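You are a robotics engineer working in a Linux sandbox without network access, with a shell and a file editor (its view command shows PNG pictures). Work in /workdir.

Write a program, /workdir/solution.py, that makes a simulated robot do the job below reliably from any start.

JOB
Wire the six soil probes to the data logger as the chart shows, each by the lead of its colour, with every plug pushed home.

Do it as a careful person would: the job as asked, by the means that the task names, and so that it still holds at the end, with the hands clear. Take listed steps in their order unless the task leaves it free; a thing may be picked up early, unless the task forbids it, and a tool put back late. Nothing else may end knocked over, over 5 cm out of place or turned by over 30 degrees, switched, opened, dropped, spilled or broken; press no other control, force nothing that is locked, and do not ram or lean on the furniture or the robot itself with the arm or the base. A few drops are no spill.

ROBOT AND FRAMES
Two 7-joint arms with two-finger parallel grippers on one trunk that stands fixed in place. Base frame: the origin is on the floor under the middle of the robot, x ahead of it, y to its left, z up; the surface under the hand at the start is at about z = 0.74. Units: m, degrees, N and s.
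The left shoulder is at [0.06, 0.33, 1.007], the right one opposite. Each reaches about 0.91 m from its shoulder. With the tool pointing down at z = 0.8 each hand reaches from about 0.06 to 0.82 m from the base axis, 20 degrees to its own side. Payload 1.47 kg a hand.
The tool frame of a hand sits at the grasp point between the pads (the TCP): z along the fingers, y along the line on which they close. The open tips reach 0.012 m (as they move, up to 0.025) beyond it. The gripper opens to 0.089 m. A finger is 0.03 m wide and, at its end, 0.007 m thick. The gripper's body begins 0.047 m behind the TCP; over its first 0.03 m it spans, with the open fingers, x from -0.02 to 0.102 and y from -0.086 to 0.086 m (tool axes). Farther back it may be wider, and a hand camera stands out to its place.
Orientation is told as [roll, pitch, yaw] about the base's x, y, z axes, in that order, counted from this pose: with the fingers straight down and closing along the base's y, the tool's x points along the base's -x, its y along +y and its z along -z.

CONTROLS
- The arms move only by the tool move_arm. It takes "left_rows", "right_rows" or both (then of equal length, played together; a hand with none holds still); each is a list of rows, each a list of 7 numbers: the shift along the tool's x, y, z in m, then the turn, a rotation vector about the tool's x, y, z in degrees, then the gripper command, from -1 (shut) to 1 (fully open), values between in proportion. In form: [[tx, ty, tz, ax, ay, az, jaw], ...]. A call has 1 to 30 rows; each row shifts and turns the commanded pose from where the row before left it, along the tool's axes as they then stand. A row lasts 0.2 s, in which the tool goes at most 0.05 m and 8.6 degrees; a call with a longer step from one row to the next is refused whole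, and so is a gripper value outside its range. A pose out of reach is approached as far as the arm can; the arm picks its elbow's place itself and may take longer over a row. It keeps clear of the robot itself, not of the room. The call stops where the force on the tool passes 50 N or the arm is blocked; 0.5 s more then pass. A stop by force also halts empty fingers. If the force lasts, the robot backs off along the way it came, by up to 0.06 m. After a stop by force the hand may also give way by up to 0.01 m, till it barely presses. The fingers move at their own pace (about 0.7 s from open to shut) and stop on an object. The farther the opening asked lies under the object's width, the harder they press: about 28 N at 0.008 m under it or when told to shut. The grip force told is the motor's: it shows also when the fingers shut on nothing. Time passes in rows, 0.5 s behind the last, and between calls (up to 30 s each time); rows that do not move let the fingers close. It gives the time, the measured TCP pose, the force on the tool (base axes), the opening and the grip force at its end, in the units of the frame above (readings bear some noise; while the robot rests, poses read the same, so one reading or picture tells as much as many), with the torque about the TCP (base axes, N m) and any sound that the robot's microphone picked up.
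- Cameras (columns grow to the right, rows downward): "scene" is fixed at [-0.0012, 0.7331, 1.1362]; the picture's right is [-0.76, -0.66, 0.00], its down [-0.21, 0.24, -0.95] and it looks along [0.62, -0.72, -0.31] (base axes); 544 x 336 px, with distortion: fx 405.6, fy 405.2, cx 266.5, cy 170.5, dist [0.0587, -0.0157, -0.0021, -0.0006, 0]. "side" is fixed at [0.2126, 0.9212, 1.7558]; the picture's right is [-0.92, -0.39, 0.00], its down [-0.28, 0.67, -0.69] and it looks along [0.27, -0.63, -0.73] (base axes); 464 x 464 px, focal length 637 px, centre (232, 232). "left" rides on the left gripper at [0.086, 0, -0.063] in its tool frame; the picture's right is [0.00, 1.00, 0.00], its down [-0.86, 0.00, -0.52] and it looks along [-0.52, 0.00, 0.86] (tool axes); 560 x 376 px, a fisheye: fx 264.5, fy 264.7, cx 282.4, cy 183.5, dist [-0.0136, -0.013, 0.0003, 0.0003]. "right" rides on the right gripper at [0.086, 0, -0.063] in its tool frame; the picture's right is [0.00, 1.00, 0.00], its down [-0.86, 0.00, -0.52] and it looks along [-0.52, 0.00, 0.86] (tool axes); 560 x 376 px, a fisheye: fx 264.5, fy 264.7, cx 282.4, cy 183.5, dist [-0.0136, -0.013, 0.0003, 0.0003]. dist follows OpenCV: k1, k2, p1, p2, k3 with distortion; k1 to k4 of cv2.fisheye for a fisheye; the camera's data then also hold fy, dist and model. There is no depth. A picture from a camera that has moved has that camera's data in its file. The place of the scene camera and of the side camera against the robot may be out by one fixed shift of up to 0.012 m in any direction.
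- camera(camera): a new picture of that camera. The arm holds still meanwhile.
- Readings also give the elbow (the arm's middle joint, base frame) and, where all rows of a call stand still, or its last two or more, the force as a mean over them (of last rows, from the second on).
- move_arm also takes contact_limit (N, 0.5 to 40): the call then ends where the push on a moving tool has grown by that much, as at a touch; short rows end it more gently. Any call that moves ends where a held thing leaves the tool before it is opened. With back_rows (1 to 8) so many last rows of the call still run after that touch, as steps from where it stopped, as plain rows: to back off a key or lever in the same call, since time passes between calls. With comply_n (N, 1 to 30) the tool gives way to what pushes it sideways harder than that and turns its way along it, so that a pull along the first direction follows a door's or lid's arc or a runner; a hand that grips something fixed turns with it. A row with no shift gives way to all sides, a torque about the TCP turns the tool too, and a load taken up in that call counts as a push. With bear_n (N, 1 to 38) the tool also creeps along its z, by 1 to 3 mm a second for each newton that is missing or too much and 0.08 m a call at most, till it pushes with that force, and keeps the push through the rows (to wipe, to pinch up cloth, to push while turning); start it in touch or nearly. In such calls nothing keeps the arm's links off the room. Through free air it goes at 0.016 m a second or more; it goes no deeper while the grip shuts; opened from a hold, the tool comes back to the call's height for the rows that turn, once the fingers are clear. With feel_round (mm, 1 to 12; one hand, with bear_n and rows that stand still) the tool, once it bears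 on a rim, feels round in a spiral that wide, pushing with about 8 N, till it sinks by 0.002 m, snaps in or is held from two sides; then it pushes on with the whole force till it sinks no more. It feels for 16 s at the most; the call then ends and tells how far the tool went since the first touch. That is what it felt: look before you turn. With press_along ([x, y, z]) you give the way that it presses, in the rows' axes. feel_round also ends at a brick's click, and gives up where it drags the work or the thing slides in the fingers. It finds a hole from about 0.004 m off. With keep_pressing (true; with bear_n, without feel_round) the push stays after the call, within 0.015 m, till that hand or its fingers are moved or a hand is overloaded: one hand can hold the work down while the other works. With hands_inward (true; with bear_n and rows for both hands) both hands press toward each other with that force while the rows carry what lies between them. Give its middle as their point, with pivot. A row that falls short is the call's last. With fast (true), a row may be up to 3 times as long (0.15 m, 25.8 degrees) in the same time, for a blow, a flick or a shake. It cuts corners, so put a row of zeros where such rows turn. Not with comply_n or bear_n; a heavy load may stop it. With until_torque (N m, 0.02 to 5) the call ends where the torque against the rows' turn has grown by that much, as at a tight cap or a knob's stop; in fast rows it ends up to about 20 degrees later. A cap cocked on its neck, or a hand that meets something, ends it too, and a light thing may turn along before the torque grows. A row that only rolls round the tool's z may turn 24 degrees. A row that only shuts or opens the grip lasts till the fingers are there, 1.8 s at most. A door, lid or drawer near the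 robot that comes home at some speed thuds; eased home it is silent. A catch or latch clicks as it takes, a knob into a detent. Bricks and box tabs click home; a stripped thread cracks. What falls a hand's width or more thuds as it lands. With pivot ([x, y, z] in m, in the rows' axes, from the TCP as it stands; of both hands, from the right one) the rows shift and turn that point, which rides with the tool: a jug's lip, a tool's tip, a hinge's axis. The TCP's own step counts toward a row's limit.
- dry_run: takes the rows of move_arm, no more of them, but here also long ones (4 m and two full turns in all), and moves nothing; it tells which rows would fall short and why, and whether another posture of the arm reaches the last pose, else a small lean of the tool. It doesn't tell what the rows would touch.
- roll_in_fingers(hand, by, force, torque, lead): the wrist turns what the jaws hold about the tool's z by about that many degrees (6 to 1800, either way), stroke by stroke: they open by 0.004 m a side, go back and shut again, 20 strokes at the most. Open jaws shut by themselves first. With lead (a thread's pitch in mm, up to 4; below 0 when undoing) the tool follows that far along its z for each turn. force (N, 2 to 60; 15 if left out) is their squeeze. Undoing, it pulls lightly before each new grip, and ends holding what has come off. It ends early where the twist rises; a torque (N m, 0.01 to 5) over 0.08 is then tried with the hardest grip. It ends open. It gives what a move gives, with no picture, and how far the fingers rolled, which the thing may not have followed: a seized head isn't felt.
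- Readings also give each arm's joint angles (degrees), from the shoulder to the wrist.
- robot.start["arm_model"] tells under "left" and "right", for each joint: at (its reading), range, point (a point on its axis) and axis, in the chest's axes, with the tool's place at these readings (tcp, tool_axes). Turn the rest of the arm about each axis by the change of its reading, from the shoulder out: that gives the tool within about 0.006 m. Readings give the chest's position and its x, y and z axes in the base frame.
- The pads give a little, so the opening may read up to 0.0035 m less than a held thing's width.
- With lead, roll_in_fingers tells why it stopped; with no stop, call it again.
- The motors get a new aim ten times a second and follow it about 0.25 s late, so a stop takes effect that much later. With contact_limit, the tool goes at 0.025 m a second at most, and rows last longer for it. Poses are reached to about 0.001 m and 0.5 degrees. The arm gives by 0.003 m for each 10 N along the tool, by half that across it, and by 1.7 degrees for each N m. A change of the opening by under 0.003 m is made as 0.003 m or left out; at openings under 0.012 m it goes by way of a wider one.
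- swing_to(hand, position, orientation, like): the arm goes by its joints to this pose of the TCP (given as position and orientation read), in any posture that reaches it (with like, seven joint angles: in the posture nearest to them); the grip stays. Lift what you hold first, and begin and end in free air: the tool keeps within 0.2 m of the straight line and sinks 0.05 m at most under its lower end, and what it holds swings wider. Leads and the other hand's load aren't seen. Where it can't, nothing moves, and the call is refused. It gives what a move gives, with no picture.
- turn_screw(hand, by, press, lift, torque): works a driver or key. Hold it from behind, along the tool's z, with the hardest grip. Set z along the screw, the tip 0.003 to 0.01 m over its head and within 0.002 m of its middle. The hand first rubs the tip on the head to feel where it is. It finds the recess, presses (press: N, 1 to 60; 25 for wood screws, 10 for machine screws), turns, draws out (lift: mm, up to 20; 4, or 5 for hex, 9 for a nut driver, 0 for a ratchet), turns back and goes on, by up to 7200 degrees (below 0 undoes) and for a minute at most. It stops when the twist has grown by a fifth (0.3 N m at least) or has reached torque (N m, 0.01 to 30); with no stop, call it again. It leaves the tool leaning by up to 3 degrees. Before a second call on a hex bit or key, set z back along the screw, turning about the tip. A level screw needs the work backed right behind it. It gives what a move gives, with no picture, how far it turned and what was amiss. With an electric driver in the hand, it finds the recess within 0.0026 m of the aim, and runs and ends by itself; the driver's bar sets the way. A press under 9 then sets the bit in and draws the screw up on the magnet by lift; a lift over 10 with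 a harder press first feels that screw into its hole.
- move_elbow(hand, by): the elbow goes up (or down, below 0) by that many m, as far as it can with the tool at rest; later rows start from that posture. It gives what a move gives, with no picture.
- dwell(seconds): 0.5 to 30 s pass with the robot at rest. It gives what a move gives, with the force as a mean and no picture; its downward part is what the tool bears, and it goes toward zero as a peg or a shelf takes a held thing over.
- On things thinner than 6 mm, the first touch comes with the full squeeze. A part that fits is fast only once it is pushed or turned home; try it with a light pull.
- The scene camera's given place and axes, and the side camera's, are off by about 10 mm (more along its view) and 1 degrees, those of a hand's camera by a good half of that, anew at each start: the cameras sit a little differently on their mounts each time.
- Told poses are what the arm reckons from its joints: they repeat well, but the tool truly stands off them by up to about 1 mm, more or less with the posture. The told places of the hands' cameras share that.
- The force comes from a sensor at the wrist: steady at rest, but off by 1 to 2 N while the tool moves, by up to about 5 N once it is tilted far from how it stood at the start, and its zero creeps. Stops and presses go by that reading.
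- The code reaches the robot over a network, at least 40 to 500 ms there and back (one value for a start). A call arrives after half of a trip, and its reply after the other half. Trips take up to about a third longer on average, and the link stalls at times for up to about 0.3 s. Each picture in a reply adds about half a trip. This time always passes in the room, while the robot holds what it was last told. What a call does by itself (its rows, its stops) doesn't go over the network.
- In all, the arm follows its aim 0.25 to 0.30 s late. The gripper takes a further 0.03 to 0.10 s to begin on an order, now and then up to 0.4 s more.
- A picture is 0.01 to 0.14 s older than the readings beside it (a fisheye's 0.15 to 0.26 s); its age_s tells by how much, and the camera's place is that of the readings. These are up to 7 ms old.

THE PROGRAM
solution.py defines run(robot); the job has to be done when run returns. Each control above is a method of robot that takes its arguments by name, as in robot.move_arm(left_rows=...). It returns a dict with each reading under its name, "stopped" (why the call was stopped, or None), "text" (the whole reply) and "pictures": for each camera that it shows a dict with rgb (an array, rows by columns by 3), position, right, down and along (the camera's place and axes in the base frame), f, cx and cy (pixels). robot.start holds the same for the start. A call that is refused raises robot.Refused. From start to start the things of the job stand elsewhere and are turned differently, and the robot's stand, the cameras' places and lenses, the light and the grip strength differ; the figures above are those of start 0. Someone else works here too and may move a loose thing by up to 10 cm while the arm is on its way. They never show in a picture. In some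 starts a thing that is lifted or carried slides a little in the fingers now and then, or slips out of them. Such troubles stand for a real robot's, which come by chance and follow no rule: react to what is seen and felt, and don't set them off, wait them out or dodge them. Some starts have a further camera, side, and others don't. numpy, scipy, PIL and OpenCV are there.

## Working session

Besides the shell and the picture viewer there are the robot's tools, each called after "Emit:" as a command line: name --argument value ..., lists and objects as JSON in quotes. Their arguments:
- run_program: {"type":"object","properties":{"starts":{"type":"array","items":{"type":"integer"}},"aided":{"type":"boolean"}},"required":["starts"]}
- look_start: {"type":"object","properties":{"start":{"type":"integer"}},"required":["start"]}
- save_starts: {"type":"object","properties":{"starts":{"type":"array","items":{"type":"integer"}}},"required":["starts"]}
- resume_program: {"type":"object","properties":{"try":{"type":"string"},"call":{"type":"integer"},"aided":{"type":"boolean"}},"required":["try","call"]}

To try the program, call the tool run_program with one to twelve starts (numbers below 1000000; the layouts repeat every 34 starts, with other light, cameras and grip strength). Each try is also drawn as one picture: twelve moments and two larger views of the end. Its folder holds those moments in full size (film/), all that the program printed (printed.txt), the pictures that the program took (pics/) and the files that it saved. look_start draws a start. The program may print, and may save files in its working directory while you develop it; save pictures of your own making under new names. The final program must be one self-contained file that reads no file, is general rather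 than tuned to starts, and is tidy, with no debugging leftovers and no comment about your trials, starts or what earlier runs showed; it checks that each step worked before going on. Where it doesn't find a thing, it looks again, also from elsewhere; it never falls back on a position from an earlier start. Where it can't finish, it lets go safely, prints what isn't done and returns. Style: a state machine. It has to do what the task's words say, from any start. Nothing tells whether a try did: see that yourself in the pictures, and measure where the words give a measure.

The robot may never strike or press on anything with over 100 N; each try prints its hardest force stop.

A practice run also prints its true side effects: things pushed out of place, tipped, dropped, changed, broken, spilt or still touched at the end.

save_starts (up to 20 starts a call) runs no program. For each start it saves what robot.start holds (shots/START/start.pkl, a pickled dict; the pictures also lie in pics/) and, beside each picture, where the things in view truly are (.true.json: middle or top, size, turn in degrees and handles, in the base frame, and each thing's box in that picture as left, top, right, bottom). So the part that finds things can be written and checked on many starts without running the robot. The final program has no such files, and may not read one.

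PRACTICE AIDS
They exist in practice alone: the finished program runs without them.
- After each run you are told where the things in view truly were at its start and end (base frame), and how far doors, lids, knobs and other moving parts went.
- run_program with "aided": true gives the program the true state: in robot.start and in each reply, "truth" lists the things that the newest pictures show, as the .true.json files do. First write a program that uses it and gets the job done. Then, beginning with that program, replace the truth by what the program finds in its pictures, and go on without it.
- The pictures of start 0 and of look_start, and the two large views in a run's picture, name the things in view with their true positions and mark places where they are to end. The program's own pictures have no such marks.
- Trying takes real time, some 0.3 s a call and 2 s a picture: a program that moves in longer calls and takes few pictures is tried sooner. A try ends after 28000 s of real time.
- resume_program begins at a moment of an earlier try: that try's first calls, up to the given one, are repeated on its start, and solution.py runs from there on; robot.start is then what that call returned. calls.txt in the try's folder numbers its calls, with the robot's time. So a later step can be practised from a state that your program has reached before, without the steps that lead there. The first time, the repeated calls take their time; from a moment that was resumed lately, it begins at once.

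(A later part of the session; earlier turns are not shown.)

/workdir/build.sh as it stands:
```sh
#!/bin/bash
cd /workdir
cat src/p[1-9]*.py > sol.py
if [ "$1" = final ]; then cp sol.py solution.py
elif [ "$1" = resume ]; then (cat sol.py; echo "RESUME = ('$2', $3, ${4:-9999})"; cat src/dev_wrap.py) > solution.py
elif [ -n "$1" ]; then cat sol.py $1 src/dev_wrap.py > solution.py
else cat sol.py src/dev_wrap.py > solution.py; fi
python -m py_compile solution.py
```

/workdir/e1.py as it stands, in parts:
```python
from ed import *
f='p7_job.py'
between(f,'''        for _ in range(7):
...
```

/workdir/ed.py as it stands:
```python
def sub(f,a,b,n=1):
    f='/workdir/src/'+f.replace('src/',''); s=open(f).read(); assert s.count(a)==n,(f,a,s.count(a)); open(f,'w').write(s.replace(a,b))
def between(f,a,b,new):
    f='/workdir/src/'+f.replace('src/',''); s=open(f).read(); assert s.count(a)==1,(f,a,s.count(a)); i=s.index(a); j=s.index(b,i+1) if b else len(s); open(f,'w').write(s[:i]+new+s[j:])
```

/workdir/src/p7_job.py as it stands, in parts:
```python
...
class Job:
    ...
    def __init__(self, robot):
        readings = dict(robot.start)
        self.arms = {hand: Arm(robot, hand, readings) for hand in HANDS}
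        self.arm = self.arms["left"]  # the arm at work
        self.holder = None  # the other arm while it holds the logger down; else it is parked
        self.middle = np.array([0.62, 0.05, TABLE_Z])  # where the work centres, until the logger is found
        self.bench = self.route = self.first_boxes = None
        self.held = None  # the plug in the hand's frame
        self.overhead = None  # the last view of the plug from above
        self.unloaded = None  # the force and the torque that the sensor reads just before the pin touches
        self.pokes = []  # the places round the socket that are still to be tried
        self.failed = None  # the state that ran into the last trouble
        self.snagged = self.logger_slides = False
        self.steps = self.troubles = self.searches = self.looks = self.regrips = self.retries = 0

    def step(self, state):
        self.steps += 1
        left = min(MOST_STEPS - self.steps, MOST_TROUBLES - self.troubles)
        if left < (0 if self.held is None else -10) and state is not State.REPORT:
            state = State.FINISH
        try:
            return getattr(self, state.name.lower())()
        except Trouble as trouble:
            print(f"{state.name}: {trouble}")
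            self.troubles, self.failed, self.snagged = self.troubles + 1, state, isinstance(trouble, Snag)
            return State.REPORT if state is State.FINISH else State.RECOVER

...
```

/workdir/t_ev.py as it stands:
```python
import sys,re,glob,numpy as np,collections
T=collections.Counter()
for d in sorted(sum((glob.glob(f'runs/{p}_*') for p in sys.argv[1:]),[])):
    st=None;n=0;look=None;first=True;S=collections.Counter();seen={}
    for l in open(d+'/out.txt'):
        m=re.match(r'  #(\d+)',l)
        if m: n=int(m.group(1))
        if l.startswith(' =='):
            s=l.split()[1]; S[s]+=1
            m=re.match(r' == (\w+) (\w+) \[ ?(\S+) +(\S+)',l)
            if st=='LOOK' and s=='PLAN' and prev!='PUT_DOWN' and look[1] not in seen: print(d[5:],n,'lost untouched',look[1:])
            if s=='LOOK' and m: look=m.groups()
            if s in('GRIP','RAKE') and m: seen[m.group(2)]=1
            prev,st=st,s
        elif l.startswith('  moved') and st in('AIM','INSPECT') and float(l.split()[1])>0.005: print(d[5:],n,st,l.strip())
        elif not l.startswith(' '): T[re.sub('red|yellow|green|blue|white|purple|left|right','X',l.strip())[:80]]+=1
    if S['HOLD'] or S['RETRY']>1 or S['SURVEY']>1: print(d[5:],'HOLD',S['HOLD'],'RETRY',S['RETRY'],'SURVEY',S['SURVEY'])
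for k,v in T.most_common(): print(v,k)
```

View /workdir/runs/088_start124/film.png

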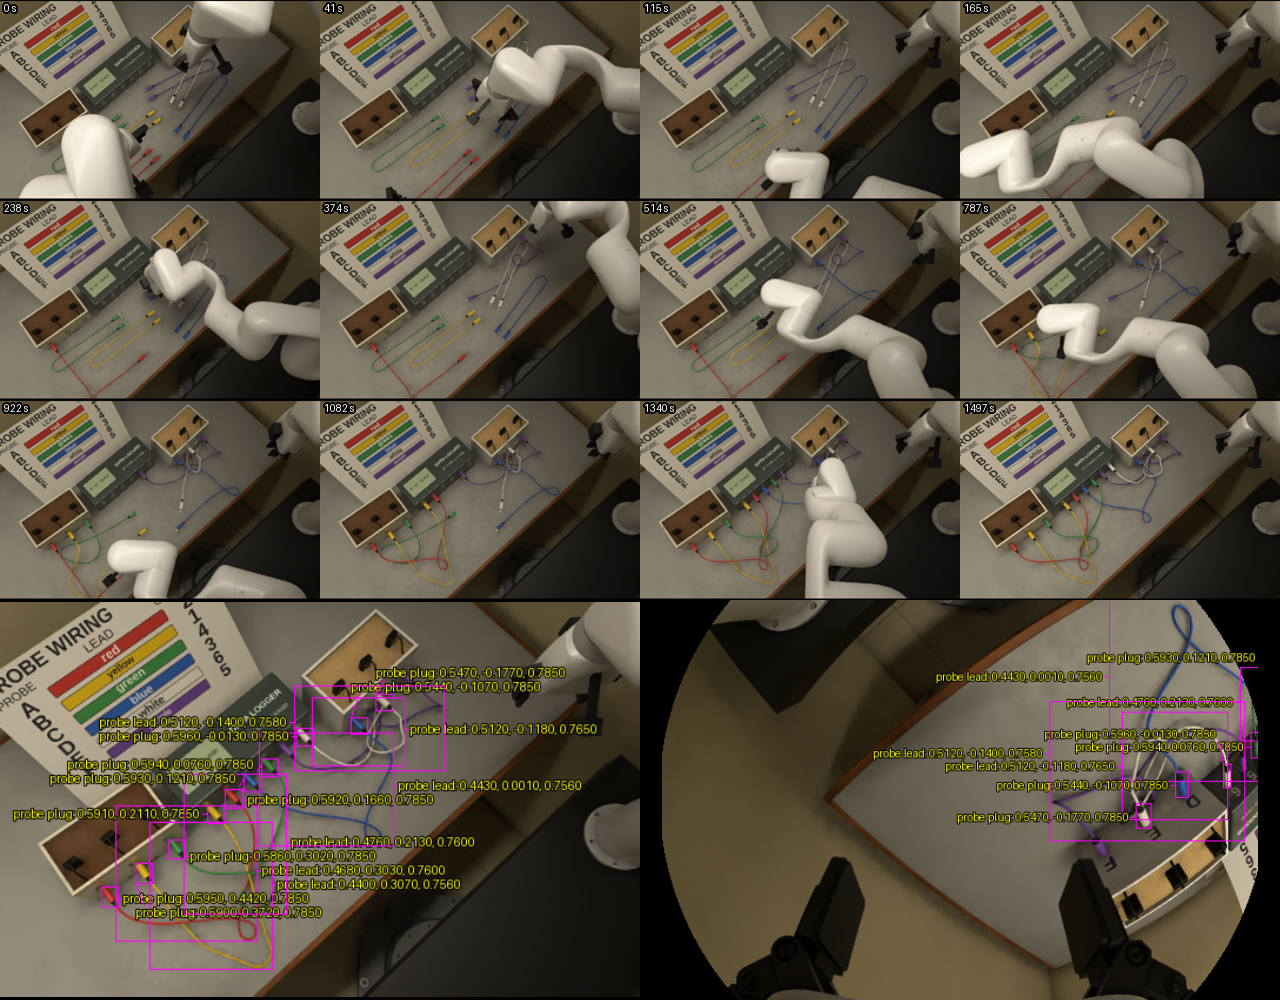

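```bash
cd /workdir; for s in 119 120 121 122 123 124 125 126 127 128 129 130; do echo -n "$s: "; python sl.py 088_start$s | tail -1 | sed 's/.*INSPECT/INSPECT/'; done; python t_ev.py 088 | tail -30
```

```text
119: INSPECT @0.6 @1.8 @0.8 @1.5 @1.5 @0.5 @1.6 @1.1 @1.3 @0.4 @0.3 @1.1 FINISH
120: INSPECT @-0.7 @1.5 @0.0 @1.2 @0.9 @0.3 @1.1 @0.5 @1.1 @0.5 @0.5 @1.1 FINISH
121: INSPECT @0.1 @1.5 @0.4 @0.9 @0.8 @1.2 @0.8 @1.3 @0.1 @0.3 @0.5 @0.9 FINISH
122: INSPECT @0.5 @0.2 @1.6 @1.2 @0.7 @0.8 @0.6 @0.8 @1.8 @0.7 @1.7 @0.0 FINISH
123: INSPECT @0.1 @1.6 @0.2 @0.7 @1.2 @0.2 @1.1 @0.7 @1.1 @0.4 @0.6 @0.9 FINISH
124: INSPECT @0.2 @0.8 @-1.0 @0.9 @1.0 @1.2 @0.9 @0.8 @1.4 @0.3 @0.2 @0.7 FINISH
125: INSPECT @-1.1 @1.5 @-0.6 @1.2 @1.0 @1.0 @1.2 @1.0 @1.2 @0.6 @1.0 @1.5 FINISH
126: INSPECT @-0.3 @1.7 @-0.4 @-0.1 @1.3 @1.3 @1.1 @0.3 @0.9 @0.1 @0.6 @1.9 FINISH
127: INSPECT @0.3 @1.4 @0.6 @1.1 @1.3 @1.2 @0.8 @1.0 @0.8 @-0.9 @0.8 @1.4 FINISH
128: INSPECT @-0.8 @1.5 @0.2 @1.3 @1.6 @1.1 @1.1 @1.0 @1.4 @0.4 @0.4 @1.3 FINISH
129: INSPECT @0.2 @0.7 @1.1 @0.6 @0.6 @1.2 @1.3 @0.8 @1.6 @0.6 @1.8 @0.3 FINISH
130: INSPECT @0.2 @1.4 @0.3 @-0.3 @0.0 @0.9 @1.1 @0.8 @0.2 @0.3 @0.7 @0.1 FINISH
088_start119 352 lost untouched ('white', '0.5453', '-0.0766')
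088_start126 398 AIM moved 0.005180856234939672
088_start126 532 AIM moved 0.006583528541325356
15 GRIP: the X plug is not held well enough to be pushed
10 GRIP: the fingers don't get the X plug alone
1 GRIP: the X plug is not where it was
1 GRIP: the hand with the X plug is held back
1 GRIP: the X arm was stopped on its way
1 PUT_DOWN: the hand with the X plug is held back
```

```bash
cd /workdir; python sl.py 088_start126; grep -n "== PLAN" runs/088_start126/out.txt | cut -c1-160; grep -l Traceback runs/0[678]*/out.txt
```

```text
boxes [(0.689, 0.332, -5.2), (0.705, 0.05, -2.3), (0.683, -0.221, -15.3)]
50 blue 0.422,-0.088,87 c0.15 >2.0 r-60 (7,0,9,0,0) r20/6 d5.8(3.3|1) 9.6 10.1 SNAP 14.2
88 red 0.441,0.114,-96 c0.01 >0.0 l-60 (7,0,9,0,0) MOVED4 d1.6(0.2|-0) d1.3(-0.2|-0) d1.9(0.5|-0) d5.7(4.2|1) 11.4 SNAP 14.7 BOX0 -2 +2 +0.5
130 green 0.632,0.153,-86 c0.02 >0.2 l-60 (7,0,9,0,0) d5.6(2.8|3) 10.8 SNAP 14.7 BOX0 -1 -2 -0.6
166 yellow 0.523,0.119,-93 c0.01 >0.1 l-60 (7,0,9,0,0) d5.1(4.2|2) 13.1 SNAP 15.2
202 purple 0.640,0.030,92 c0.04 >2.2 r-60 (7,-7,9,0,0) r7/12 d5.1(2.9|-3) 9.6 9.9 SNAP 13.9
239 white 0.543,-0.034,87 c0.03 >2.1 r-60 (7,0,9,0,0) r14/12 d6.0(4.3|-2) SNAP 14.3
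273 purple 0.603,-0.054,88 c0.03 >1.4 l10 (7,0,9,0,0) r-7/12 d4.7(2.7|3) 8.4 SNAP 12.9 BOX1 +3 +1 -0.1
307 white 0.505,-0.037,90 c0.04 >1.5 l10 (7,0,9,0,0) r-14/12 d2.8(5.7|1) 8.0 8.6 9.9 11.0 SNAP 15.2
344 blue 0.466,-0.057,109 c0.02 >1.2 l10 (3,0,9,0,0) d4.4(2.9|-2) SNAP 12.8
378 green 0.594,0.158,-89 c0.10 >1.3 l-60 (12,0,9,0,0) r-20/12 MOVED5 d6.7(3.7|1) 12.5 SNAP 17.0 BOX1 -3 +0 +0.8
414 yellow 0.558,0.162,-76 c0.18 >1.0 l-60 (0,0,-5,0,0) relay
445 red 0.477,0.193,-83 c0.06 >1.1 l-60 (7,0,9,0,0) r-14/12 d6.5(3.2|1) 10.1 SNAP 14.1
482 yellow 0.547,0.108,-127 c0.15 >1.0 l-60 (0,0,9,0,0) relay
512 yellow 0.583,0.075,159 c0.09 >1.0 l10 (3,-7,9,0,0) r7/12 MOVED7 d1.5(3.1|1) 7.1 7.7 SNAP 11.6 BOX1 +4 -2 -0.5 INSPECT @-0.3 @1.7 @-0.4 @-0.1 @1.3 @1.3 @1.1 @0.3 @0.9 @0.1 @0.6 @1.9 FINISH
44: == PLAN [0.6893 0.3324 0.7855 -5.2] [0.7050 0.0504 0.7853 -2.3] [0.6833 -0.2214 0.7847 -15.3] (cpu 14)
96: == PLAN [0.6893 0.3324 0.7855 -5.2] [0.7050 0.0504 0.7853 -2.3] [0.6844 -0.2212 0.7847 -15.1] (cpu 20)
157: == PLAN [0.6874 0.3345 0.7855 -4.7] [0.7050 0.0504 0.7853 -2.3] [0.6844 -0.2212 0.7847 -15.1] (cpu 24)
203: == PLAN [0.6868 0.3329 0.7855 -5.3] [0.7050 0.0504 0.7853 -2.3] [0.6844 -0.2212 0.7847 -15.1] (cpu 28)
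252: == PLAN [0.6869 0.3337 0.7855 -5.0] [0.7050 0.0504 0.7853 -2.3] [0.6844 -0.2212 0.7847 -15.1] (cpu 31)
303: == PLAN [0.6869 0.3337 0.7855 -5.0] [0.7050 0.0504 0.7853 -2.3] [0.6839 -0.2210 0.7847 -15.1] (cpu 35)
350: == PLAN [0.6869 0.3337 0.7855 -5.0] [0.7050 0.0504 0.7853 -2.3] [0.6837 -0.2206 0.7847 -15.1] (cpu 38)
399: == PLAN [0.6869 0.3337 0.7855 -5.0] [0.7077 0.0510 0.7853 -2.4] [0.6837 -0.2206 0.7847 -15.1] (cpu 42)
452: == PLAN [0.6869 0.3337 0.7855 -5.0] [0.7084 0.0510 0.7853 -2.0] [0.6837 -0.2206 0.7847 -15.1] (cpu 46)
496: == PLAN [0.6869 0.3337 0.7855 -5.0] [0.7081 0.0499 0.7853 -2.1] [0.6837 -0.2206 0.7847 -15.1] (cpu 48)
544: == PLAN [0.6869 0.3337 0.7855 -5.0] [0.7044 0.0514 0.7853 -1.6] [0.6837 -0.2206 0.7847 -15.1] (cpu 50)
584: == PLAN [0.6869 0.3337 0.7855 -5.0] [0.7044 0.0514 0.7853 -1.6] [0.6837 -0.2206 0.7847 -15.1] (cpu 75)
630: == PLAN [0.6869 0.3337 0.7855 -5.0] [0.7042 0.0528 0.7853 -1.3] [0.6837 -0.2206 0.7847 -15.1] (cpu 77)
715: == PLAN [0.6869 0.3337 0.7855 -5.0] [0.7084 0.0490 0.7853 -2.1] [0.6837 -0.2206 0.7847 -15.1] (cpu 93)
runs/070_start7/out.txt
```

```bash
cd /workdir; python sl.py 088_start119 | sed -n 1,40p | cut -c1-200; cat t_ev.py
```

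```text
boxes [(0.69, 0.317, 6.9), (0.658, 0.052, 2.2), (0.685, -0.211, -15.7)]
47 red 0.422,0.196,-107 c0.10 >0.0 l-60 (7,0,9,0,0) d4.2(3.8|3) 8.3 10.7 SNAP 13.2
88 blue 0.432,-0.073,75 c0.04 >2.0 r-60 (12,0,9,0,0) r20/6 !97 GRIP: the blue plug is not held well enough to be pushed
113 blue 0.465,-0.008,70 c0.04 >2.0 r-60 (12,0,9,0,0) r20/6 !122 GRIP: the blue plug is not held well enough to be pushed
138 blue 0.512,0.014,59 c0.04 >2.0 r-60 (12,0,9,0,0) r20/6 d6.4(3.2|1) 10.0 11.8 SNAP 14.4
179 green 0.614,0.165,-96 c0.24 >0.2 r-60 (0,20,-16,0,0) relay
210 green 0.467,0.140,-104 c0.02 >0.2 l-60 (7,0,9,0,0) r-14/12 d5.1(2.8|1) 8.8 10.4 SNAP 13.8
247 yellow 0.552,0.074,-81 c0.03 >0.1 l-60 (7,0,9,0,0) d5.3(4.3|-3) SNAP 13.4
283 purple 0.621,-0.047,84 c0.19 >2.2 l-60 (0,-20,9,0,0) relay
315 purple 0.562,0.017,86 c0.03 >2.2 r-60 (7,0,9,0,0) r7/12 d3.5(3.7|3) 8.8 11.2 SNAP 13.6 BOX2 +1 +1 +0.1
354 white 0.546,-0.075,89 c0.25 >2.1 r-60 (0,0,18,0,0) relay
379 white 0.539,0.012,97 c0.06 >2.1 r-60 (7,0,9,0,0) r14/9 d5.6(4.2|-2) SNAP 14.1
413 green 0.573,0.151,-76 c0.07 >1.3 r-25 (7,7,9,0,0) r-7/12 !422 GRIP: the green plug is not held well enough to be pushed
438 green 0.563,0.087,-77 c0.06 >1.3 r-25 (7,0,9,0,0) r-7/12 d5.6(5.0|7) SNAP 13.9
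477 red 0.483,0.219,-113 c0.14 >1.1 l-60 (7,0,9,0,0) r-14/12 !484 GRIP: the fingers don't get the red plug alone
497 blue 0.484,-0.047,98 c0.18 >1.2 l10 (3,0,9,4,0) !506 GRIP: the blue plug is not held well enough to be pushed
522 blue 0.464,-0.099,116 c0.01 >1.2 l10 (3,0,9,0,0) d3.5(4.2|2) 9.5 SNAP 13.5
555 purple 0.563,-0.067,91 c0.09 >1.4 l10 (3,0,9,0,0) d5.9(4.2|1) 9.3 SNAP 13.9
589 white 0.509,-0.065,94 c0.10 >1.5 l10 (7,0,9,0,0) r-7/12 !598 GRIP: the white plug is not held well enough to be pushed
614 white 0.467,-0.078,89 c0.02 >1.5 l10 (7,0,9,0,0) r-7/12 d6.0(3.0|3) 8.6 9.6 10.4 12.5 SNAP 15.3 BOX1 +1 +1 +0.3
652 red 0.481,0.220,-116 c0.31 >1.1 l10 (0,0,-32,0,0) relay
679 red 0.468,0.160,-114 c0.14 >1.1 l-60 (7,0,9,0,0) r-14/12 d5.3(3.0|1) 9.0 11.6 SNAP 14.2
719 yellow 0.542,0.058,-87 c0.23 >1.0 l-60 (0,0,51,0,0) relay
743 yellow 0.493,0.041,-92 c0.04 >1.0 l-60 (3,0,9,0,0) r-7/12 d6.0(3.5|-3) 8.8 9.5 11.5 SNAP 14.1 INSPECT @0.6 @1.8 @0.8 @1.5 @1.5 @0.5 @1.6 @1.1 @1.3 @0.4 @0.3 @1.1 FINISH
import sys,re,glob,numpy as np,collections
T=collections.Counter()
for d in sorted(sum((glob.glob(f'runs/{p}_*') for p in sys.argv[1:]),[])):
    st=None;n=0;look=None;first=True;S=collections.Counter();seen={}
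    for l in open(d+'/out.txt'):
        m=re.match(r'  #(\d+)',l)
        if m: n=int(m.group(1))
        if l.startswith(' =='):
            s=l.split()[1]; S[s]+=1
            m=re.match(r' == (\w+) (\w+) \[ ?(\S+) +(\S+)',l)
            if st=='LOOK' and s=='PLAN' and prev!='PUT_DOWN' and look[1] not in seen: print(d[5:],n,'lost untouched',look[1:])
            if s=='LOOK' and m: look=m.groups()
            if s in('GRIP','RAKE') and m: seen[m.group(2)]=1
            prev,st=st,s
        elif l.startswith('  moved') and st in('AIM','INSPECT') and float(l.split()[1])>0.005: print(d[5:],n,st,l.strip())
        elif not l.startswith(' '): T[re.sub('red|yellow|green|blue|white|purple|left|right','X',l.strip())[:80]]+=1
    if S['HOLD'] or S['RETRY']>1 or S['SURVEY']>1: print(d[5:],'HOLD',S['HOLD'],'RETRY',S['RETRY'],'SURVEY',S['SURVEY'])
for k,v in T.most_common(): print(v,k)
```

```bash
cd /workdir; python - <<'E'
from ed import sub
sub('p7_job.py', "        except Trouble as trouble:\n", "        except (Trouble, IndexError, ValueError) as trouble:  # the last two come of pictures that make no sense\n")
sub('p7_job.py', "# where the work centres, until the logger is found", "# the hands wait to its sides; the logger's place once it is seen")
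E
python t_names.py; ./build.sh final; mkdir -p bak/c13 && cp src/* bak/c13/ 2>/dev/null; cp solution.py bak/final_c13.py; grep -nE "open\(|pickle|import os|DEV|truth|start [0-9]|run [0-9]" solution.py; awk 'length>130' solution.py | wc -l; wc -l solution.py; tail -8 solution.py
```

```text
undefined set()
unknown attrs {'Refused', 'camera', 'move_arm', 'swing_to'}
unused set()
long []
0
1968 solution.py
                    print(f"Not done: the {socket.colour} plug is not home in its {self.bench.boxes[socket.box].kind}.")
        return State.END


def run(robot):
    job, state = Job(robot), State.SURVEY
    while state is not State.END:
        state = job.step(state)
```

Emit:
run_program --starts '[131,132,133,134,135,138,139,140,144,145,146,147]'

```text
start 131: the program ran to its end; ended at 1459 s after 595 calls; force stops 0; side effects: none; picture: runs/089_start131/film.png
truly, at the start (base frame, m): probe lead middle [0.387, 0.315, 0.744]; probe plug middle [0.321, 0.168, 0.746], turned 4.0 degrees; probe plug middle [0.361, 0.156, 0.746], turned 19.0 degrees; probe lead middle [0.466, 0.474, 0.743]; probe plug middle [0.433, 0.317, 0.747], turned -45.0 degrees; probe plug middle [0.471, 0.314, 0.746], turned 132.0 degrees; probe lead middle [0.38, 0.313, 0.744]; probe plug middle [0.433, 0.164, 0.746], turned -158.0 degrees; probe plug middle [0.469, 0.177, 0.746], turned -158.0 degrees; probe lead middle [0.377, -0.094, 0.743]; probe plug middle [0.337, 0.068, 0.746], turned -172.0 degrees; probe plug middle [0.375, 0.06, 0.746], turned 6.0 degrees; probe lead middle [0.446, -0.117, 0.742]; probe plug middle [0.419, 0.041, 0.746], turned 127.0 degrees; probe plug middle [0.456, 0.043, 0.746], turned 25.0 degrees; probe lead middle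 [0.52, -0.099, 0.742]
truly, at the end (base frame, m): probe lead middle [0.464, 0.371, 0.763]; probe plug middle [0.598, 0.502, 0.785], turned -141.0 degrees; probe plug middle [0.568, 0.223, 0.785], turned 93.0 degrees; probe lead middle [0.447, 0.373, 0.756]; probe plug middle [0.599, 0.432, 0.785], turned 97.0 degrees; probe plug middle [0.57, 0.268, 0.785], turned 107.0 degrees; probe lead middle [0.449, 0.26, 0.763]; probe plug middle [0.566, 0.133, 0.785], turned 87.0 degrees; probe plug middle [0.597, 0.362, 0.785], turned -76.0 degrees; probe lead middle [0.434, 0.072, 0.758]; probe plug middle [0.574, -0.039, 0.785], turned 78.0 degrees; probe plug middle [0.566, 0.178, 0.785], turned 84.0 degrees; probe lead middle [0.41, -0.033, 0.757]; probe plug middle [0.564, 0.043, 0.785], turned -89.0 degrees; probe plug middle [0.562, -0.109, 0.785], turned -87.0 degrees; probe lead middle [0.418, -0.031, 0.762]

start 132: the program ran to its end; ended at 1301 s after 612 calls; force stops 0; side effects: none; picture: runs/089_start132/film.png
truly, at the start (base frame, m): probe lead middle [0.361, 0.225, 0.742]; probe plug middle [0.315, 0.071, 0.746], turned 157.0 degrees; probe plug middle [0.352, 0.065, 0.746], turned 3.0 degrees; probe lead middle [0.49, 0.273, 0.742]; probe plug middle [0.409, 0.133, 0.746], turned 2.0 degrees; probe plug middle [0.444, 0.119, 0.746], turned 122.0 degrees; probe lead middle [0.439, 0.348, 0.744]; probe plug middle [0.507, 0.199, 0.747], turned -58.0 degrees; probe plug middle [0.535, 0.223, 0.747], turned 1.0 degrees; probe lead middle [0.355, -0.27, 0.742]; probe plug middle [0.337, -0.11, 0.746], turned 16.0 degrees; probe plug middle [0.375, -0.11, 0.746], turned 169.0 degrees; probe lead middle [0.407, -0.161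, 0.742]; probe plug middle [0.4, 0.0, 0.746], turned 9.0 degrees; probe plug middle [0.438, -0.003, 0.746], turned 157.0 degrees; probe lead middle [0.535, -0.13, 0.742]
truly, at the end (base frame, m): probe lead middle [0.464, 0.253, 0.76]; probe plug middle [0.585, 0.396, 0.785], turned 104.0 degrees; probe plug middle [0.579, 0.116, 0.785], turned -90.0 degrees; probe lead middle [0.45, 0.259, 0.757]; probe plug middle [0.588, 0.326, 0.785], turned 103.0 degrees; probe plug middle [0.575, 0.16, 0.785], turned 107.0 degrees; probe lead middle [0.444, 0.15, 0.756]; probe plug middle [0.587, 0.026, 0.785], turned 96.0 degrees; probe plug middle [0.59, 0.256, 0.785], turned 93.0 degrees; probe lead middle [0.453, -0.095, 0.764]; probe plug middle [0.542, -0.141, 0.785], turned 83.0 degrees; probe plug middle [0.584, 0.071, 0.785], turned -82.0 degrees; probe lead middle [0.42, -0.155, 0.759]; probe plug middle [0.595, -0.064, 0.785], turned -84.0 degrees; probe plug middle [0.537, -0.211, 0.785], turned 82.0 degrees; probe lead middle [0.494, -0.178, 0.762]

start 133: the program ran to its end; ended at 1701 s after 746 calls; force stops 0; side effects: none; picture: runs/089_start133/film.png
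truly, at the start (base frame, m): probe lead middle [0.356, 0.283, 0.74]; probe plug middle [0.396, 0.127, 0.746], turned -158.0 degrees; probe plug middle [0.431, 0.141, 0.746], turned -158.0 degrees; probe lead middle [0.456, 0.215, 0.742]; probe plug middle [0.465, 0.055, 0.746], turned 146.0 degrees; probe plug middle [0.502, 0.061, 0.746], turned 55.0 degrees; probe lead middle [0.56, 0.232, 0.742]; probe plug middle [0.541, 0.072, 0.746], turned 156.0 degrees; probe plug middle [0.579, 0.072, 0.746], turned 24.0 degrees; probe lead middle [0.453, -0.266, 0.743]; probe plug middle [0.371, -0.126, 0.746], turned 24.0 degrees; probe plug middle [0.407, -0.112, 0.746], turned 24.0 degrees; probe lead middle [0.43, -0.186, 0.745]; probe plug middle [0.409, -0.033, 0.746], turned 13.0 degrees; probe plug middle [0.446, -0.03, 0.746], turned 8.0 degrees; probe lead middle [0.532, -0.237, 0.744]
truly, at the end (base frame, m): probe lead middle [0.5, 0.217, 0.756]; probe plug middle [0.636, 0.348, 0.785], turned -96.0 degrees; probe plug middle [0.594, 0.065, 0.785], turned 98.0 degrees; probe lead middle [0.466, 0.229, 0.755]; probe plug middle [0.591, 0.11, 0.785], turned -119.0 degrees; probe plug middle [0.629, 0.278, 0.785], turned -125.0 degrees; probe lead middle [0.47, 0.112, 0.76]; probe plug middle [0.6, -0.025, 0.785], turned 99.0 degrees; probe plug middle [0.624, 0.209, 0.785], turned -96.0 degrees; probe lead middle [0.484, -0.107, 0.761]; probe plug middle [0.614, -0.197, 0.785], turned 84.0 degrees; probe plug middle [0.598, 0.02, 0.785], turned -78.0 degrees; probe lead middle [0.472, -0.2, 0.761]; probe plug middle [0.609, -0.267, 0.785], turned -70.0 degrees; probe plug middle [0.608, -0.115, 0.785], turned -84.0 degrees; probe lead middle [0.49, -0.199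, 0.761]
GRIP: the fingers don't get the green plug alone
GRIP: the fingers don't get the green plug alone
FEEL: the green plug doesn't find its socket

start 134: the program ran to its end; ended at 1539 s after 680 calls; force stops 0; side effects: none; picture: runs/089_start134/film.png
truly, at the start (base frame, m): probe lead middle [0.482, 0.133, 0.742]; probe plug middle [0.386, 0.003, 0.746], turned 122.0 degrees; probe plug middle [0.42, -0.016, 0.746], turned 0.0 degrees; probe lead middle [0.536, 0.234, 0.743]; probe plug middle [0.468, 0.095, 0.746], turned 127.0 degrees; probe plug middle [0.501, 0.077, 0.746], turned -18.0 degrees; probe lead middle [0.525, 0.107, 0.746]; probe plug middle [0.51, -0.051, 0.746], turned 110.0 degrees; probe plug middle [0.548, -0.049, 0.746], turned 7.0 degrees; probe lead middle [0.354, -0.283, 0.741]; probe plug middle [0.378, -0.124, 0.746], turned -15.0 degrees; probe plug middle [0.414, -0.134, 0.746], turned -15.0 degrees; probe lead middle [0.479, -0.363, 0.742]; probe plug middle [0.479, -0.202, 0.746], turned 0.0 degrees; probe plug middle [0.517, -0.207, 0.746], turned 166.0 degrees; probe lead middle [0.553, -0.287, 0.742]
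truly, at the end (base frame, m): probe lead middle [0.527, 0.179, 0.758]; probe plug middle [0.582, 0.283, 0.785], turned 100.0 degrees; probe plug middle [0.624, 0.014, 0.785], turned -102.0 degrees; probe lead middle [0.535, 0.203, 0.754]; probe plug middle [0.63, 0.058, 0.785], turned -88.0 degrees; probe plug middle [0.591, 0.214, 0.785], turned 100.0 degrees; probe lead middle [0.518, 0.115, 0.762]; probe plug middle [0.61, -0.075, 0.785], turned 83.0 degrees; probe plug middle [0.6, 0.144, 0.785], turned 98.0 degrees; probe lead middle [0.53, -0.221, 0.772]; probe plug middle [0.621, -0.265, 0.785], turned -91.0 degrees; probe plug middle [0.617, -0.031, 0.785], turned 83.0 degrees; probe lead middle [0.462, -0.276, 0.757]; probe plug middle [0.596, -0.164, 0.785], turned 79.0 degrees; probe plug middle [0.621, -0.335, 0.785], turned 81.0 degrees; probe lead middle [0.558, -0.293, 0.763]
GRIP: the fingers don't get the purple plug alone
GRIP: the fingers don't get the purple plug alone

start 135: the program ran to its end; ended at 1472 s after 639 calls; force stops 0; side effects: none; picture: runs/089_start135/film.png
truly, at the start (base frame, m): probe lead middle [0.463, 0.443, 0.744]; probe plug middle [0.388, 0.304, 0.746], turned 169.0 degrees; probe plug middle [0.431, 0.282, 0.746], turned 152.0 degrees; probe lead middle [0.483, 0.463, 0.744]; probe plug middle [0.463, 0.283, 0.747], turned -172.0 degrees; probe plug middle [0.508, 0.336, 0.746], turned 158.0 degrees; probe lead middle [0.557, 0.449, 0.742]; probe plug middle [0.54, 0.29, 0.746], turned 4.0 degrees; probe plug middle [0.577, 0.29, 0.746], turned 179.0 degrees; probe lead middle [0.373, 0.023, 0.742]; probe plug middle [0.413, 0.179, 0.746], turned -21.0 degrees; probe plug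 middle [0.449, 0.165, 0.746], turned -21.0 degrees; probe lead middle [0.448, -0.098, 0.742]; probe plug middle [0.455, 0.062, 0.746], turned -2.0 degrees; probe plug middle [0.493, 0.056, 0.746], turned 163.0 degrees; probe lead middle [0.566, -0.148, 0.742]
truly, at the end (base frame, m): probe lead middle [0.482, 0.339, 0.762]; probe plug middle [0.602, 0.479, 0.785], turned -88.0 degrees; probe plug middle [0.606, 0.218, 0.785], turned -95.0 degrees; probe lead middle [0.47, 0.322, 0.76]; probe plug middle [0.608, 0.41, 0.785], turned -88.0 degrees; probe plug middle [0.606, 0.262, 0.785], turned -91.0 degrees; probe lead middle [0.482, 0.289, 0.756]; probe plug middle [0.603, 0.128, 0.785], turned 90.0 degrees; probe plug middle [0.615, 0.34, 0.785], turned 97.0 degrees; probe lead middle [0.499, -0.005, 0.761]; probe plug middle [0.592, -0.059, 0.785], turned -82.0 degrees; probe plug middle [0.604, 0.172, 0.785], turned 87.0 degrees; probe lead middle [0.448, -0.056, 0.756]; probe plug middle [0.6, 0.038, 0.785], turned -89.0 degrees; probe plug middle [0.598, -0.128, 0.785], turned -83.0 degrees; probe lead middle [0.542, -0.07, 0.763]
GRIP: the white plug is not held well enough to be pushed
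FEEL: the yellow plug doesn't find its socket

start 138: the program ran to its end; ended at 1454 s after 624 calls; force stops 0; side effects: none; picture: runs/089_start138/film.png
truly, at the start (base frame, m): probe lead middle [0.486, 0.359, 0.744]; probe plug middle [0.382, 0.238, 0.746], turned 153.0 degrees; probe plug middle [0.417, 0.213, 0.747], turned 171.0 degrees; probe lead middle [0.459, 0.228, 0.742]; probe plug middle [0.431, 0.065, 0.746], turned 30.0 degrees; probe plug middle [0.469, 0.072, 0.746], turned 18.0 degrees; probe lead middle [0.551, 0.283, 0.745]; probe plug middle [0.547, 0.123, 0.746], turned -1.0 degrees; probe plug middle [0.58, 0.128, 0.746], turned 7.0 degrees; probe lead middle [0.357, -0.219, 0.742]; probe plug middle [0.375, -0.059, 0.746], turned -13.0 degrees; probe plug middle [0.412, -0.068, 0.746], turned -13.0 degrees; probe lead middle [0.481, -0.295, 0.742]; probe plug middle [0.482, -0.134, 0.746], turned 3.0 degrees; probe plug middle [0.52, -0.139, 0.746], turned 150.0 degrees; probe lead middle [0.554, -0.21, 0.742]
truly, at the end (base frame, m): probe lead middle [0.491, 0.254, 0.765]; probe plug middle [0.617, 0.394, 0.785], turned -97.0 degrees; probe plug middle [0.609, 0.123, 0.785], turned 108.0 degrees; probe lead middle [0.478, 0.255, 0.763]; probe plug middle [0.618, 0.324, 0.785], turned -98.0 degrees; probe plug middle [0.611, 0.168, 0.785], turned -140.0 degrees; probe lead middle [0.501, 0.187, 0.765]; probe plug middle [0.603, 0.034, 0.785], turned 81.0 degrees; probe plug middle [0.62, 0.254, 0.785], turned 87.0 degrees; probe lead middle [0.493, -0.045, 0.761]; probe plug middle [0.648, -0.144, 0.785], turned -85.0 degrees; probe plug middle [0.606, 0.078, 0.785], turned 78.0 degrees;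 probe lead middle [0.472, -0.153, 0.756]; probe plug middle [0.595, -0.056, 0.785], turned -91.0 degrees; probe plug middle [0.648, -0.214, 0.785], turned 59.0 degrees; probe lead middle [0.518, -0.149, 0.767]
GRIP: the fingers don't get the green plug alone

start 139: the program ran to its end; ended at 1393 s after 614 calls; force stops 0; side effects: none; picture: runs/089_start139/film.png
truly, at the start (base frame, m): probe lead middle [0.405, 0.329, 0.74]; probe plug middle [0.455, 0.176, 0.746], turned -154.0 degrees; probe plug middle [0.489, 0.192, 0.746], turned -154.0 degrees; probe lead middle [0.556, 0.219, 0.744]; probe plug middle [0.498, 0.06, 0.746], turned 158.0 degrees; probe plug middle [0.553, 0.066, 0.747], turned -40.0 degrees; probe lead middle [0.583, 0.213, 0.743]; probe plug middle [0.602, 0.052, 0.746], turned 12.0 degrees; probe plug middle [0.64, 0.063, 0.746], turned 14.0 degrees; probe lead middle [0.54, -0.337, 0.743]; probe plug middle [0.455, -0.2, 0.746], turned 29.0 degrees; probe plug middle [0.49, -0.184, 0.747], turned 27.0 degrees; probe lead middle [0.528, -0.229, 0.744]; probe plug middle [0.516, -0.066, 0.746], turned -176.0 degrees; probe plug middle [0.55, -0.073, 0.746], turned 178.0 degrees; probe lead middle [0.628, -0.237, 0.742]
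truly, at the end (base frame, m): probe lead middle [0.536, 0.193, 0.762]; probe plug middle [0.659, 0.33, 0.785], turned -89.0 degrees; probe plug middle [0.664, 0.062, 0.785], turned 92.0 degrees; probe lead middle [0.518, 0.185, 0.757]; probe plug middle [0.661, 0.261, 0.785], turned -91.0 degrees; probe plug middle [0.664, 0.107, 0.785], turned 94.0 degrees; probe lead middle [0.524, 0.076, 0.756]; probe plug middle [0.663, -0.028, 0.785], turned 92.0 degrees; probe plug middle [0.663, 0.191, 0.785], turned 97.0 degrees; probe lead middle [0.574, -0.158, 0.76]; probe plug middle [0.657, -0.2, 0.785], turned -67.0 degrees; probe plug middle [0.662, 0.016, 0.785], turned -83.0 degrees; probe lead middle [0.515, -0.189, 0.76]; probe plug middle [0.656, -0.27, 0.785], turned 82.0 degrees; probe plug middle [0.663, -0.118, 0.785], turned -90.0 degrees; probe lead middle [0.599, -0.219, 0.758]
GRIP: the red plug has slipped in the fingers

start 140: the program ran to its end; ended at 1356 s after 623 calls; force stops 0; side effects: none; picture: runs/089_start140/film.png
truly, at the start (base frame, m): probe lead middle [0.432, 0.302, 0.742]; probe plug middle [0.369, 0.154, 0.746], turned 154.0 degrees; probe plug middle [0.405, 0.143, 0.746], turned -6.0 degrees; probe lead middle [0.537, 0.274, 0.745]; probe plug middle [0.461, 0.134, 0.746], turned -17.0 degrees; probe plug middle [0.497, 0.119, 0.746], turned -21.0 degrees; probe lead middle [0.556, 0.37, 0.742]; probe plug middle [0.528, 0.212, 0.746], turned 143.0 degrees; probe plug middle [0.566, 0.21, 0.746], turned 5.0 degrees; probe lead middle [0.431, -0.147, 0.742]; probe plug middle [0.374, 0.003, 0.746], turned 16.0 degrees; probe plug middle [0.41, 0.012, 0.746], turned 179.0 degrees; probe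 lead middle [0.425, -0.193, 0.745]; probe plug middle [0.477, -0.04, 0.747], turned 167.0 degrees; probe plug middle [0.504, -0.059, 0.746], turned 162.0 degrees; probe lead middle [0.535, -0.099, 0.742]
truly, at the end (base frame, m): probe lead middle [0.476, 0.286, 0.759]; probe plug middle [0.58, 0.431, 0.785], turned -94.0 degrees; probe plug middle [0.613, 0.173, 0.785], turned -110.0 degrees; probe lead middle [0.453, 0.266, 0.761]; probe plug middle [0.617, 0.218, 0.785], turned -95.0 degrees; probe plug middle [0.592, 0.362, 0.785], turned 110.0 degrees; probe lead middle [0.459, 0.213, 0.758]; probe plug middle [0.607, 0.083, 0.785], turned 95.0 degrees; probe plug middle [0.603, 0.293, 0.785], turned 104.0 degrees; probe lead middle [0.519, -0.062, 0.77]; probe plug middle [0.596, -0.103, 0.785], turned -87.0 degrees; probe plug middle [0.61, 0.128, 0.785], turned 70.0 degrees; probe lead middle [0.46, -0.11, 0.763]; probe plug middle [0.6, -0.173, 0.785], turned 84.0 degrees; probe plug middle [0.6, -0.006, 0.785], turned -94.0 degrees; probe lead middle [0.546, -0.131, 0.764]
GRIP: the green plug is not held well enough to be pushed

start 144: the program ran to its end; ended at 1808 s after 749 calls; force stops 0; side effects: none; picture: runs/089_start144/film.png
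truly, at the start (base frame, m): probe lead middle [0.451, 0.234, 0.743]; probe plug middle [0.444, 0.075, 0.746], turned 3.0 degrees; probe plug middle [0.48, 0.074, 0.746], turned 2.0 degrees; probe lead middle [0.478, 0.265, 0.743]; probe plug middle [0.519, 0.113, 0.747], turned -130.0 degrees; probe plug middle [0.559, 0.123, 0.746], turned 24.0 degrees; probe lead middle [0.613, 0.167, 0.742]; probe plug middle [0.586, 0.012, 0.746], turned 157.0 degrees; probe plug middle [0.624, 0.005, 0.746], turned 1.0 degrees; probe lead middle [0.492, -0.161, 0.742]; probe plug middle [0.506, -0.036, 0.746], turned 61.0 degrees; probe plug middle [0.538, -0.015, 0.746], turned -165.0 degrees; probe lead middle [0.541, -0.318, 0.742]; probe plug middle [0.505, -0.161, 0.746], turned -180.0 degrees; probe plug middle [0.543, -0.157, 0.746], turned 169.0 degrees; probe lead middle [0.639, -0.296, 0.742]
truly, at the end (base frame, m): probe lead middle [0.553, 0.141, 0.759]; probe plug middle [0.653, 0.287, 0.785], turned 103.0 degrees; probe plug middle [0.686, 0.019, 0.785], turned 93.0 degrees; probe lead middle [0.532, 0.147, 0.761]; probe plug middle [0.685, 0.064, 0.785], turned -90.0 degrees; probe plug middle [0.664, 0.218, 0.785], turned 103.0 degrees; probe lead middle [0.535, 0.022, 0.758]; probe plug middle [0.688, -0.071, 0.785], turned 94.0 degrees; probe plug middle [0.675, 0.149, 0.785], turned 101.0 degrees; probe lead middle [0.559, -0.134, 0.756]; probe plug middle [0.683, -0.251, 0.785], turned -73.0 degrees; probe plug middle [0.687, -0.026, 0.785], turned -87.0 degrees; probe lead middle [0.541, -0.238, 0.761]; probe plug middle [0.682, -0.321, 0.785], turned 85.0 degrees; probe plug middle [0.691, -0.161, 0.785], turned 76.0 degrees; probe lead middle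 [0.557, -0.251, 0.769]
GRIP: the yellow plug is not held well enough to be pushed
REGRIP: the yellow plug has fallen off its socket

start 145: the program ran to its end; ended at 1605 s after 689 calls; force stops 0; side effects: none; picture: runs/089_start145/film.png
truly, at the start (base frame, m): probe lead middle [0.478, 0.246, 0.742]; probe plug middle [0.422, 0.095, 0.746], turned 156.0 degrees; probe plug middle [0.459, 0.086, 0.746], turned -4.0 degrees; probe lead middle [0.557, 0.216, 0.742]; probe plug middle [0.516, 0.06, 0.746], turned 162.0 degrees; probe plug middle [0.554, 0.055, 0.746], turned 2.0 degrees; probe lead middle [0.652, 0.219, 0.792]; probe plug middle [0.601, 0.092, 0.746], turned 165.0 degrees; probe plug middle [0.639, 0.082, 0.746], turned -10.0 degrees; probe lead middle [0.435, -0.301, 0.743]; probe plug middle [0.447, -0.127, 0.747], turned -13.0 degrees; probe plug middle [0.504, -0.17, 0.747], turned -12.0 degrees; probe lead middle [0.484, -0.195, 0.742]; probe plug middle [0.502, -0.035, 0.746], turned -3.0 degrees; probe plug middle [0.539, -0.043, 0.746], turned 155.0 degrees; probe lead middle [0.592, -0.25, 0.742]
truly, at the end (base frame, m): probe lead middle [0.543, 0.247, 0.779]; probe plug middle [0.657, 0.381, 0.785], turned -99.0 degrees; probe plug middle [0.673, 0.117, 0.785], turned 91.0 degrees; probe lead middle [0.562, 0.231, 0.773]; probe plug middle [0.673, 0.162, 0.785], turned -117.0 degrees; probe plug middle [0.657, 0.311, 0.785], turned 85.0 degrees; probe lead middle [0.555, 0.197, 0.775]; probe plug middle [0.673, 0.027, 0.785], turned -90.0 degrees; probe plug middle [0.656, 0.241, 0.785], turned 99.0 degrees; probe lead middle [0.613, -0.077, 0.771]; probe plug middle [0.662, -0.155, 0.785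], turned -79.0 degrees; probe plug middle [0.673, 0.072, 0.785], turned 85.0 degrees; probe lead middle [0.519, -0.143, 0.758]; probe plug middle [0.672, -0.063, 0.785], turned -89.0 degrees; probe plug middle [0.669, -0.224, 0.785], turned 71.0 degrees; probe lead middle [0.548, -0.153, 0.762]
CARRY: the hand with the purple plug is held back

start 146: the program ran to its end; ended at 1291 s after 620 calls; force stops 0; side effects: none; picture: runs/089_start146/film.png
truly, at the start (base frame, m): probe lead middle [0.381, 0.406, 0.742]; probe plug middle [0.355, 0.248, 0.746], turned 167.0 degrees; probe plug middle [0.393, 0.246, 0.746], turned 7.0 degrees; probe lead middle [0.316, 0.209, 0.742]; probe plug middle [0.359, 0.054, 0.746], turned -158.0 degrees; probe plug middle [0.394, 0.069, 0.746], turned -158.0 degrees; probe lead middle [0.471, 0.28, 0.742]; probe plug middle [0.497, 0.121, 0.746], turned -174.0 degrees; probe plug middle [0.534, 0.132, 0.746], turned 26.0 degrees; probe lead middle [0.353, -0.272, 0.742]; probe plug middle [0.328, -0.113, 0.746], turned 49.0 degrees; probe plug middle [0.366, -0.112, 0.746], turned 111.0 degrees; probe lead middle [0.46, -0.188, 0.744]; probe plug middle [0.404, -0.035, 0.747], turned 12.0 degrees; probe plug middle [0.443, -0.031, 0.747], turned -102.0 degrees; probe lead middle [0.433, -0.174, 0.745]
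truly, at the end (base frame, m): probe lead middle [0.455, 0.262, 0.762]; probe plug middle [0.584, 0.393, 0.785], turned -126.0 degrees; probe plug middle [0.575, 0.124, 0.785], turned 96.0 degrees; probe lead middle [0.434, 0.255, 0.759]; probe plug middle [0.581, 0.323, 0.785], turned -95.0 degrees; probe plug middle [0.578, 0.169, 0.785], turned -95.0 degrees; probe lead middle [0.427, 0.15, 0.757]; probe plug middle [0.571, 0.034, 0.785], turned -106.0 degrees; probe plug middle [0.577, 0.253, 0.785], turned 91.0 degrees; probe lead middle [0.512, -0.116, 0.765]; probe plug middle [0.583, -0.146, 0.785], turned 83.0 degrees; probe plug middle [0.573, 0.079, 0.785], turned 83.0 degrees; probe lead middle [0.444, -0.166, 0.757]; probe plug middle [0.576, -0.216, 0.785], turned -60.0 degrees; probe plug middle [0.566, -0.056, 0.785], turned -94.0 degrees; probe lead middle [0.439, -0.143, 0.755]
GRIP: the fingers don't get the white plug alone
GRIP: the red plug has slipped in the fingers

start 147: the program ran to its end; ended at 1380 s after 652 calls; force stops 1, the hardest at 50 N; side effects: none; picture: runs/089_start147/film.png
truly, at the start (base frame, m): probe lead middle [0.478, 0.278, 0.742]; probe plug middle [0.381, 0.15, 0.746], turned 84.0 degrees; probe plug middle [0.414, 0.131, 0.746], turned 97.0 degrees; probe lead middle [0.43, 0.214, 0.745]; probe plug middle [0.405, 0.058, 0.746], turned 173.0 degrees; probe plug middle [0.443, 0.056, 0.746], turned 14.0 degrees; probe lead middle [0.587, 0.29, 0.742]; probe plug middle [0.558, 0.134, 0.746], turned 160.0 degrees; probe plug middle [0.596, 0.13, 0.746], turned 6.0 degrees; probe lead middle [0.376, -0.26, 0.746]; probe plug middle [0.363, -0.105, 0.746], turned -14.0 degrees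; probe plug middle [0.416, -0.098, 0.747], turned -10.0 degrees; probe lead middle [0.411, -0.23, 0.743]; probe plug middle [0.452, -0.072, 0.746], turned -21.0 degrees; probe plug middle [0.486, -0.091, 0.746], turned -15.0 degrees; probe lead middle [0.563, -0.247, 0.742]
truly, at the end (base frame, m): probe lead middle [0.478, 0.238, 0.76]; probe plug middle [0.623, 0.117, 0.785], turned 92.0 degrees; probe plug middle [0.614, 0.378, 0.785], turned 111.0 degrees; probe lead middle [0.49, 0.253, 0.758]; probe plug middle [0.625, 0.309, 0.785], turned -96.0 degrees; probe plug middle [0.622, 0.162, 0.785], turned 97.0 degrees; probe lead middle [0.513, 0.069, 0.78]; probe plug middle [0.622, 0.027, 0.785], turned 92.0 degrees; probe plug middle [0.636, 0.24, 0.785], turned 105.0 degrees; probe lead middle [0.512, -0.059, 0.766]; probe plug middle [0.609, -0.147, 0.785], turned 82.0 degrees; probe plug middle [0.623, 0.072, 0.785], turned -90.0 degrees; probe lead middle [0.474, -0.098, 0.759]; probe plug middle [0.623, -0.063, 0.785], turned -90.0 degrees; probe plug middle [0.609, -0.217, 0.785], turned -88.0 degrees; probe lead middle [0.521, -0.18, 0.765]
GRIP: the fingers don't get the purple plug alone
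```

```bash
cd /workdir; ls runs/089_start147; head -5 runs/089_start147/calls.txt; grep -n -i "stop\|force" runs/089_start147/calls.txt | head -60 | cut -c1-200
```

```text
calls.txt
film
film.png
pics
printed.txt
solution.py
1 3.2 s move_arm
2 4.0 s move_arm
3 6.0 s swing_to
4 10.8 s move_arm
5 10.9 s camera
```

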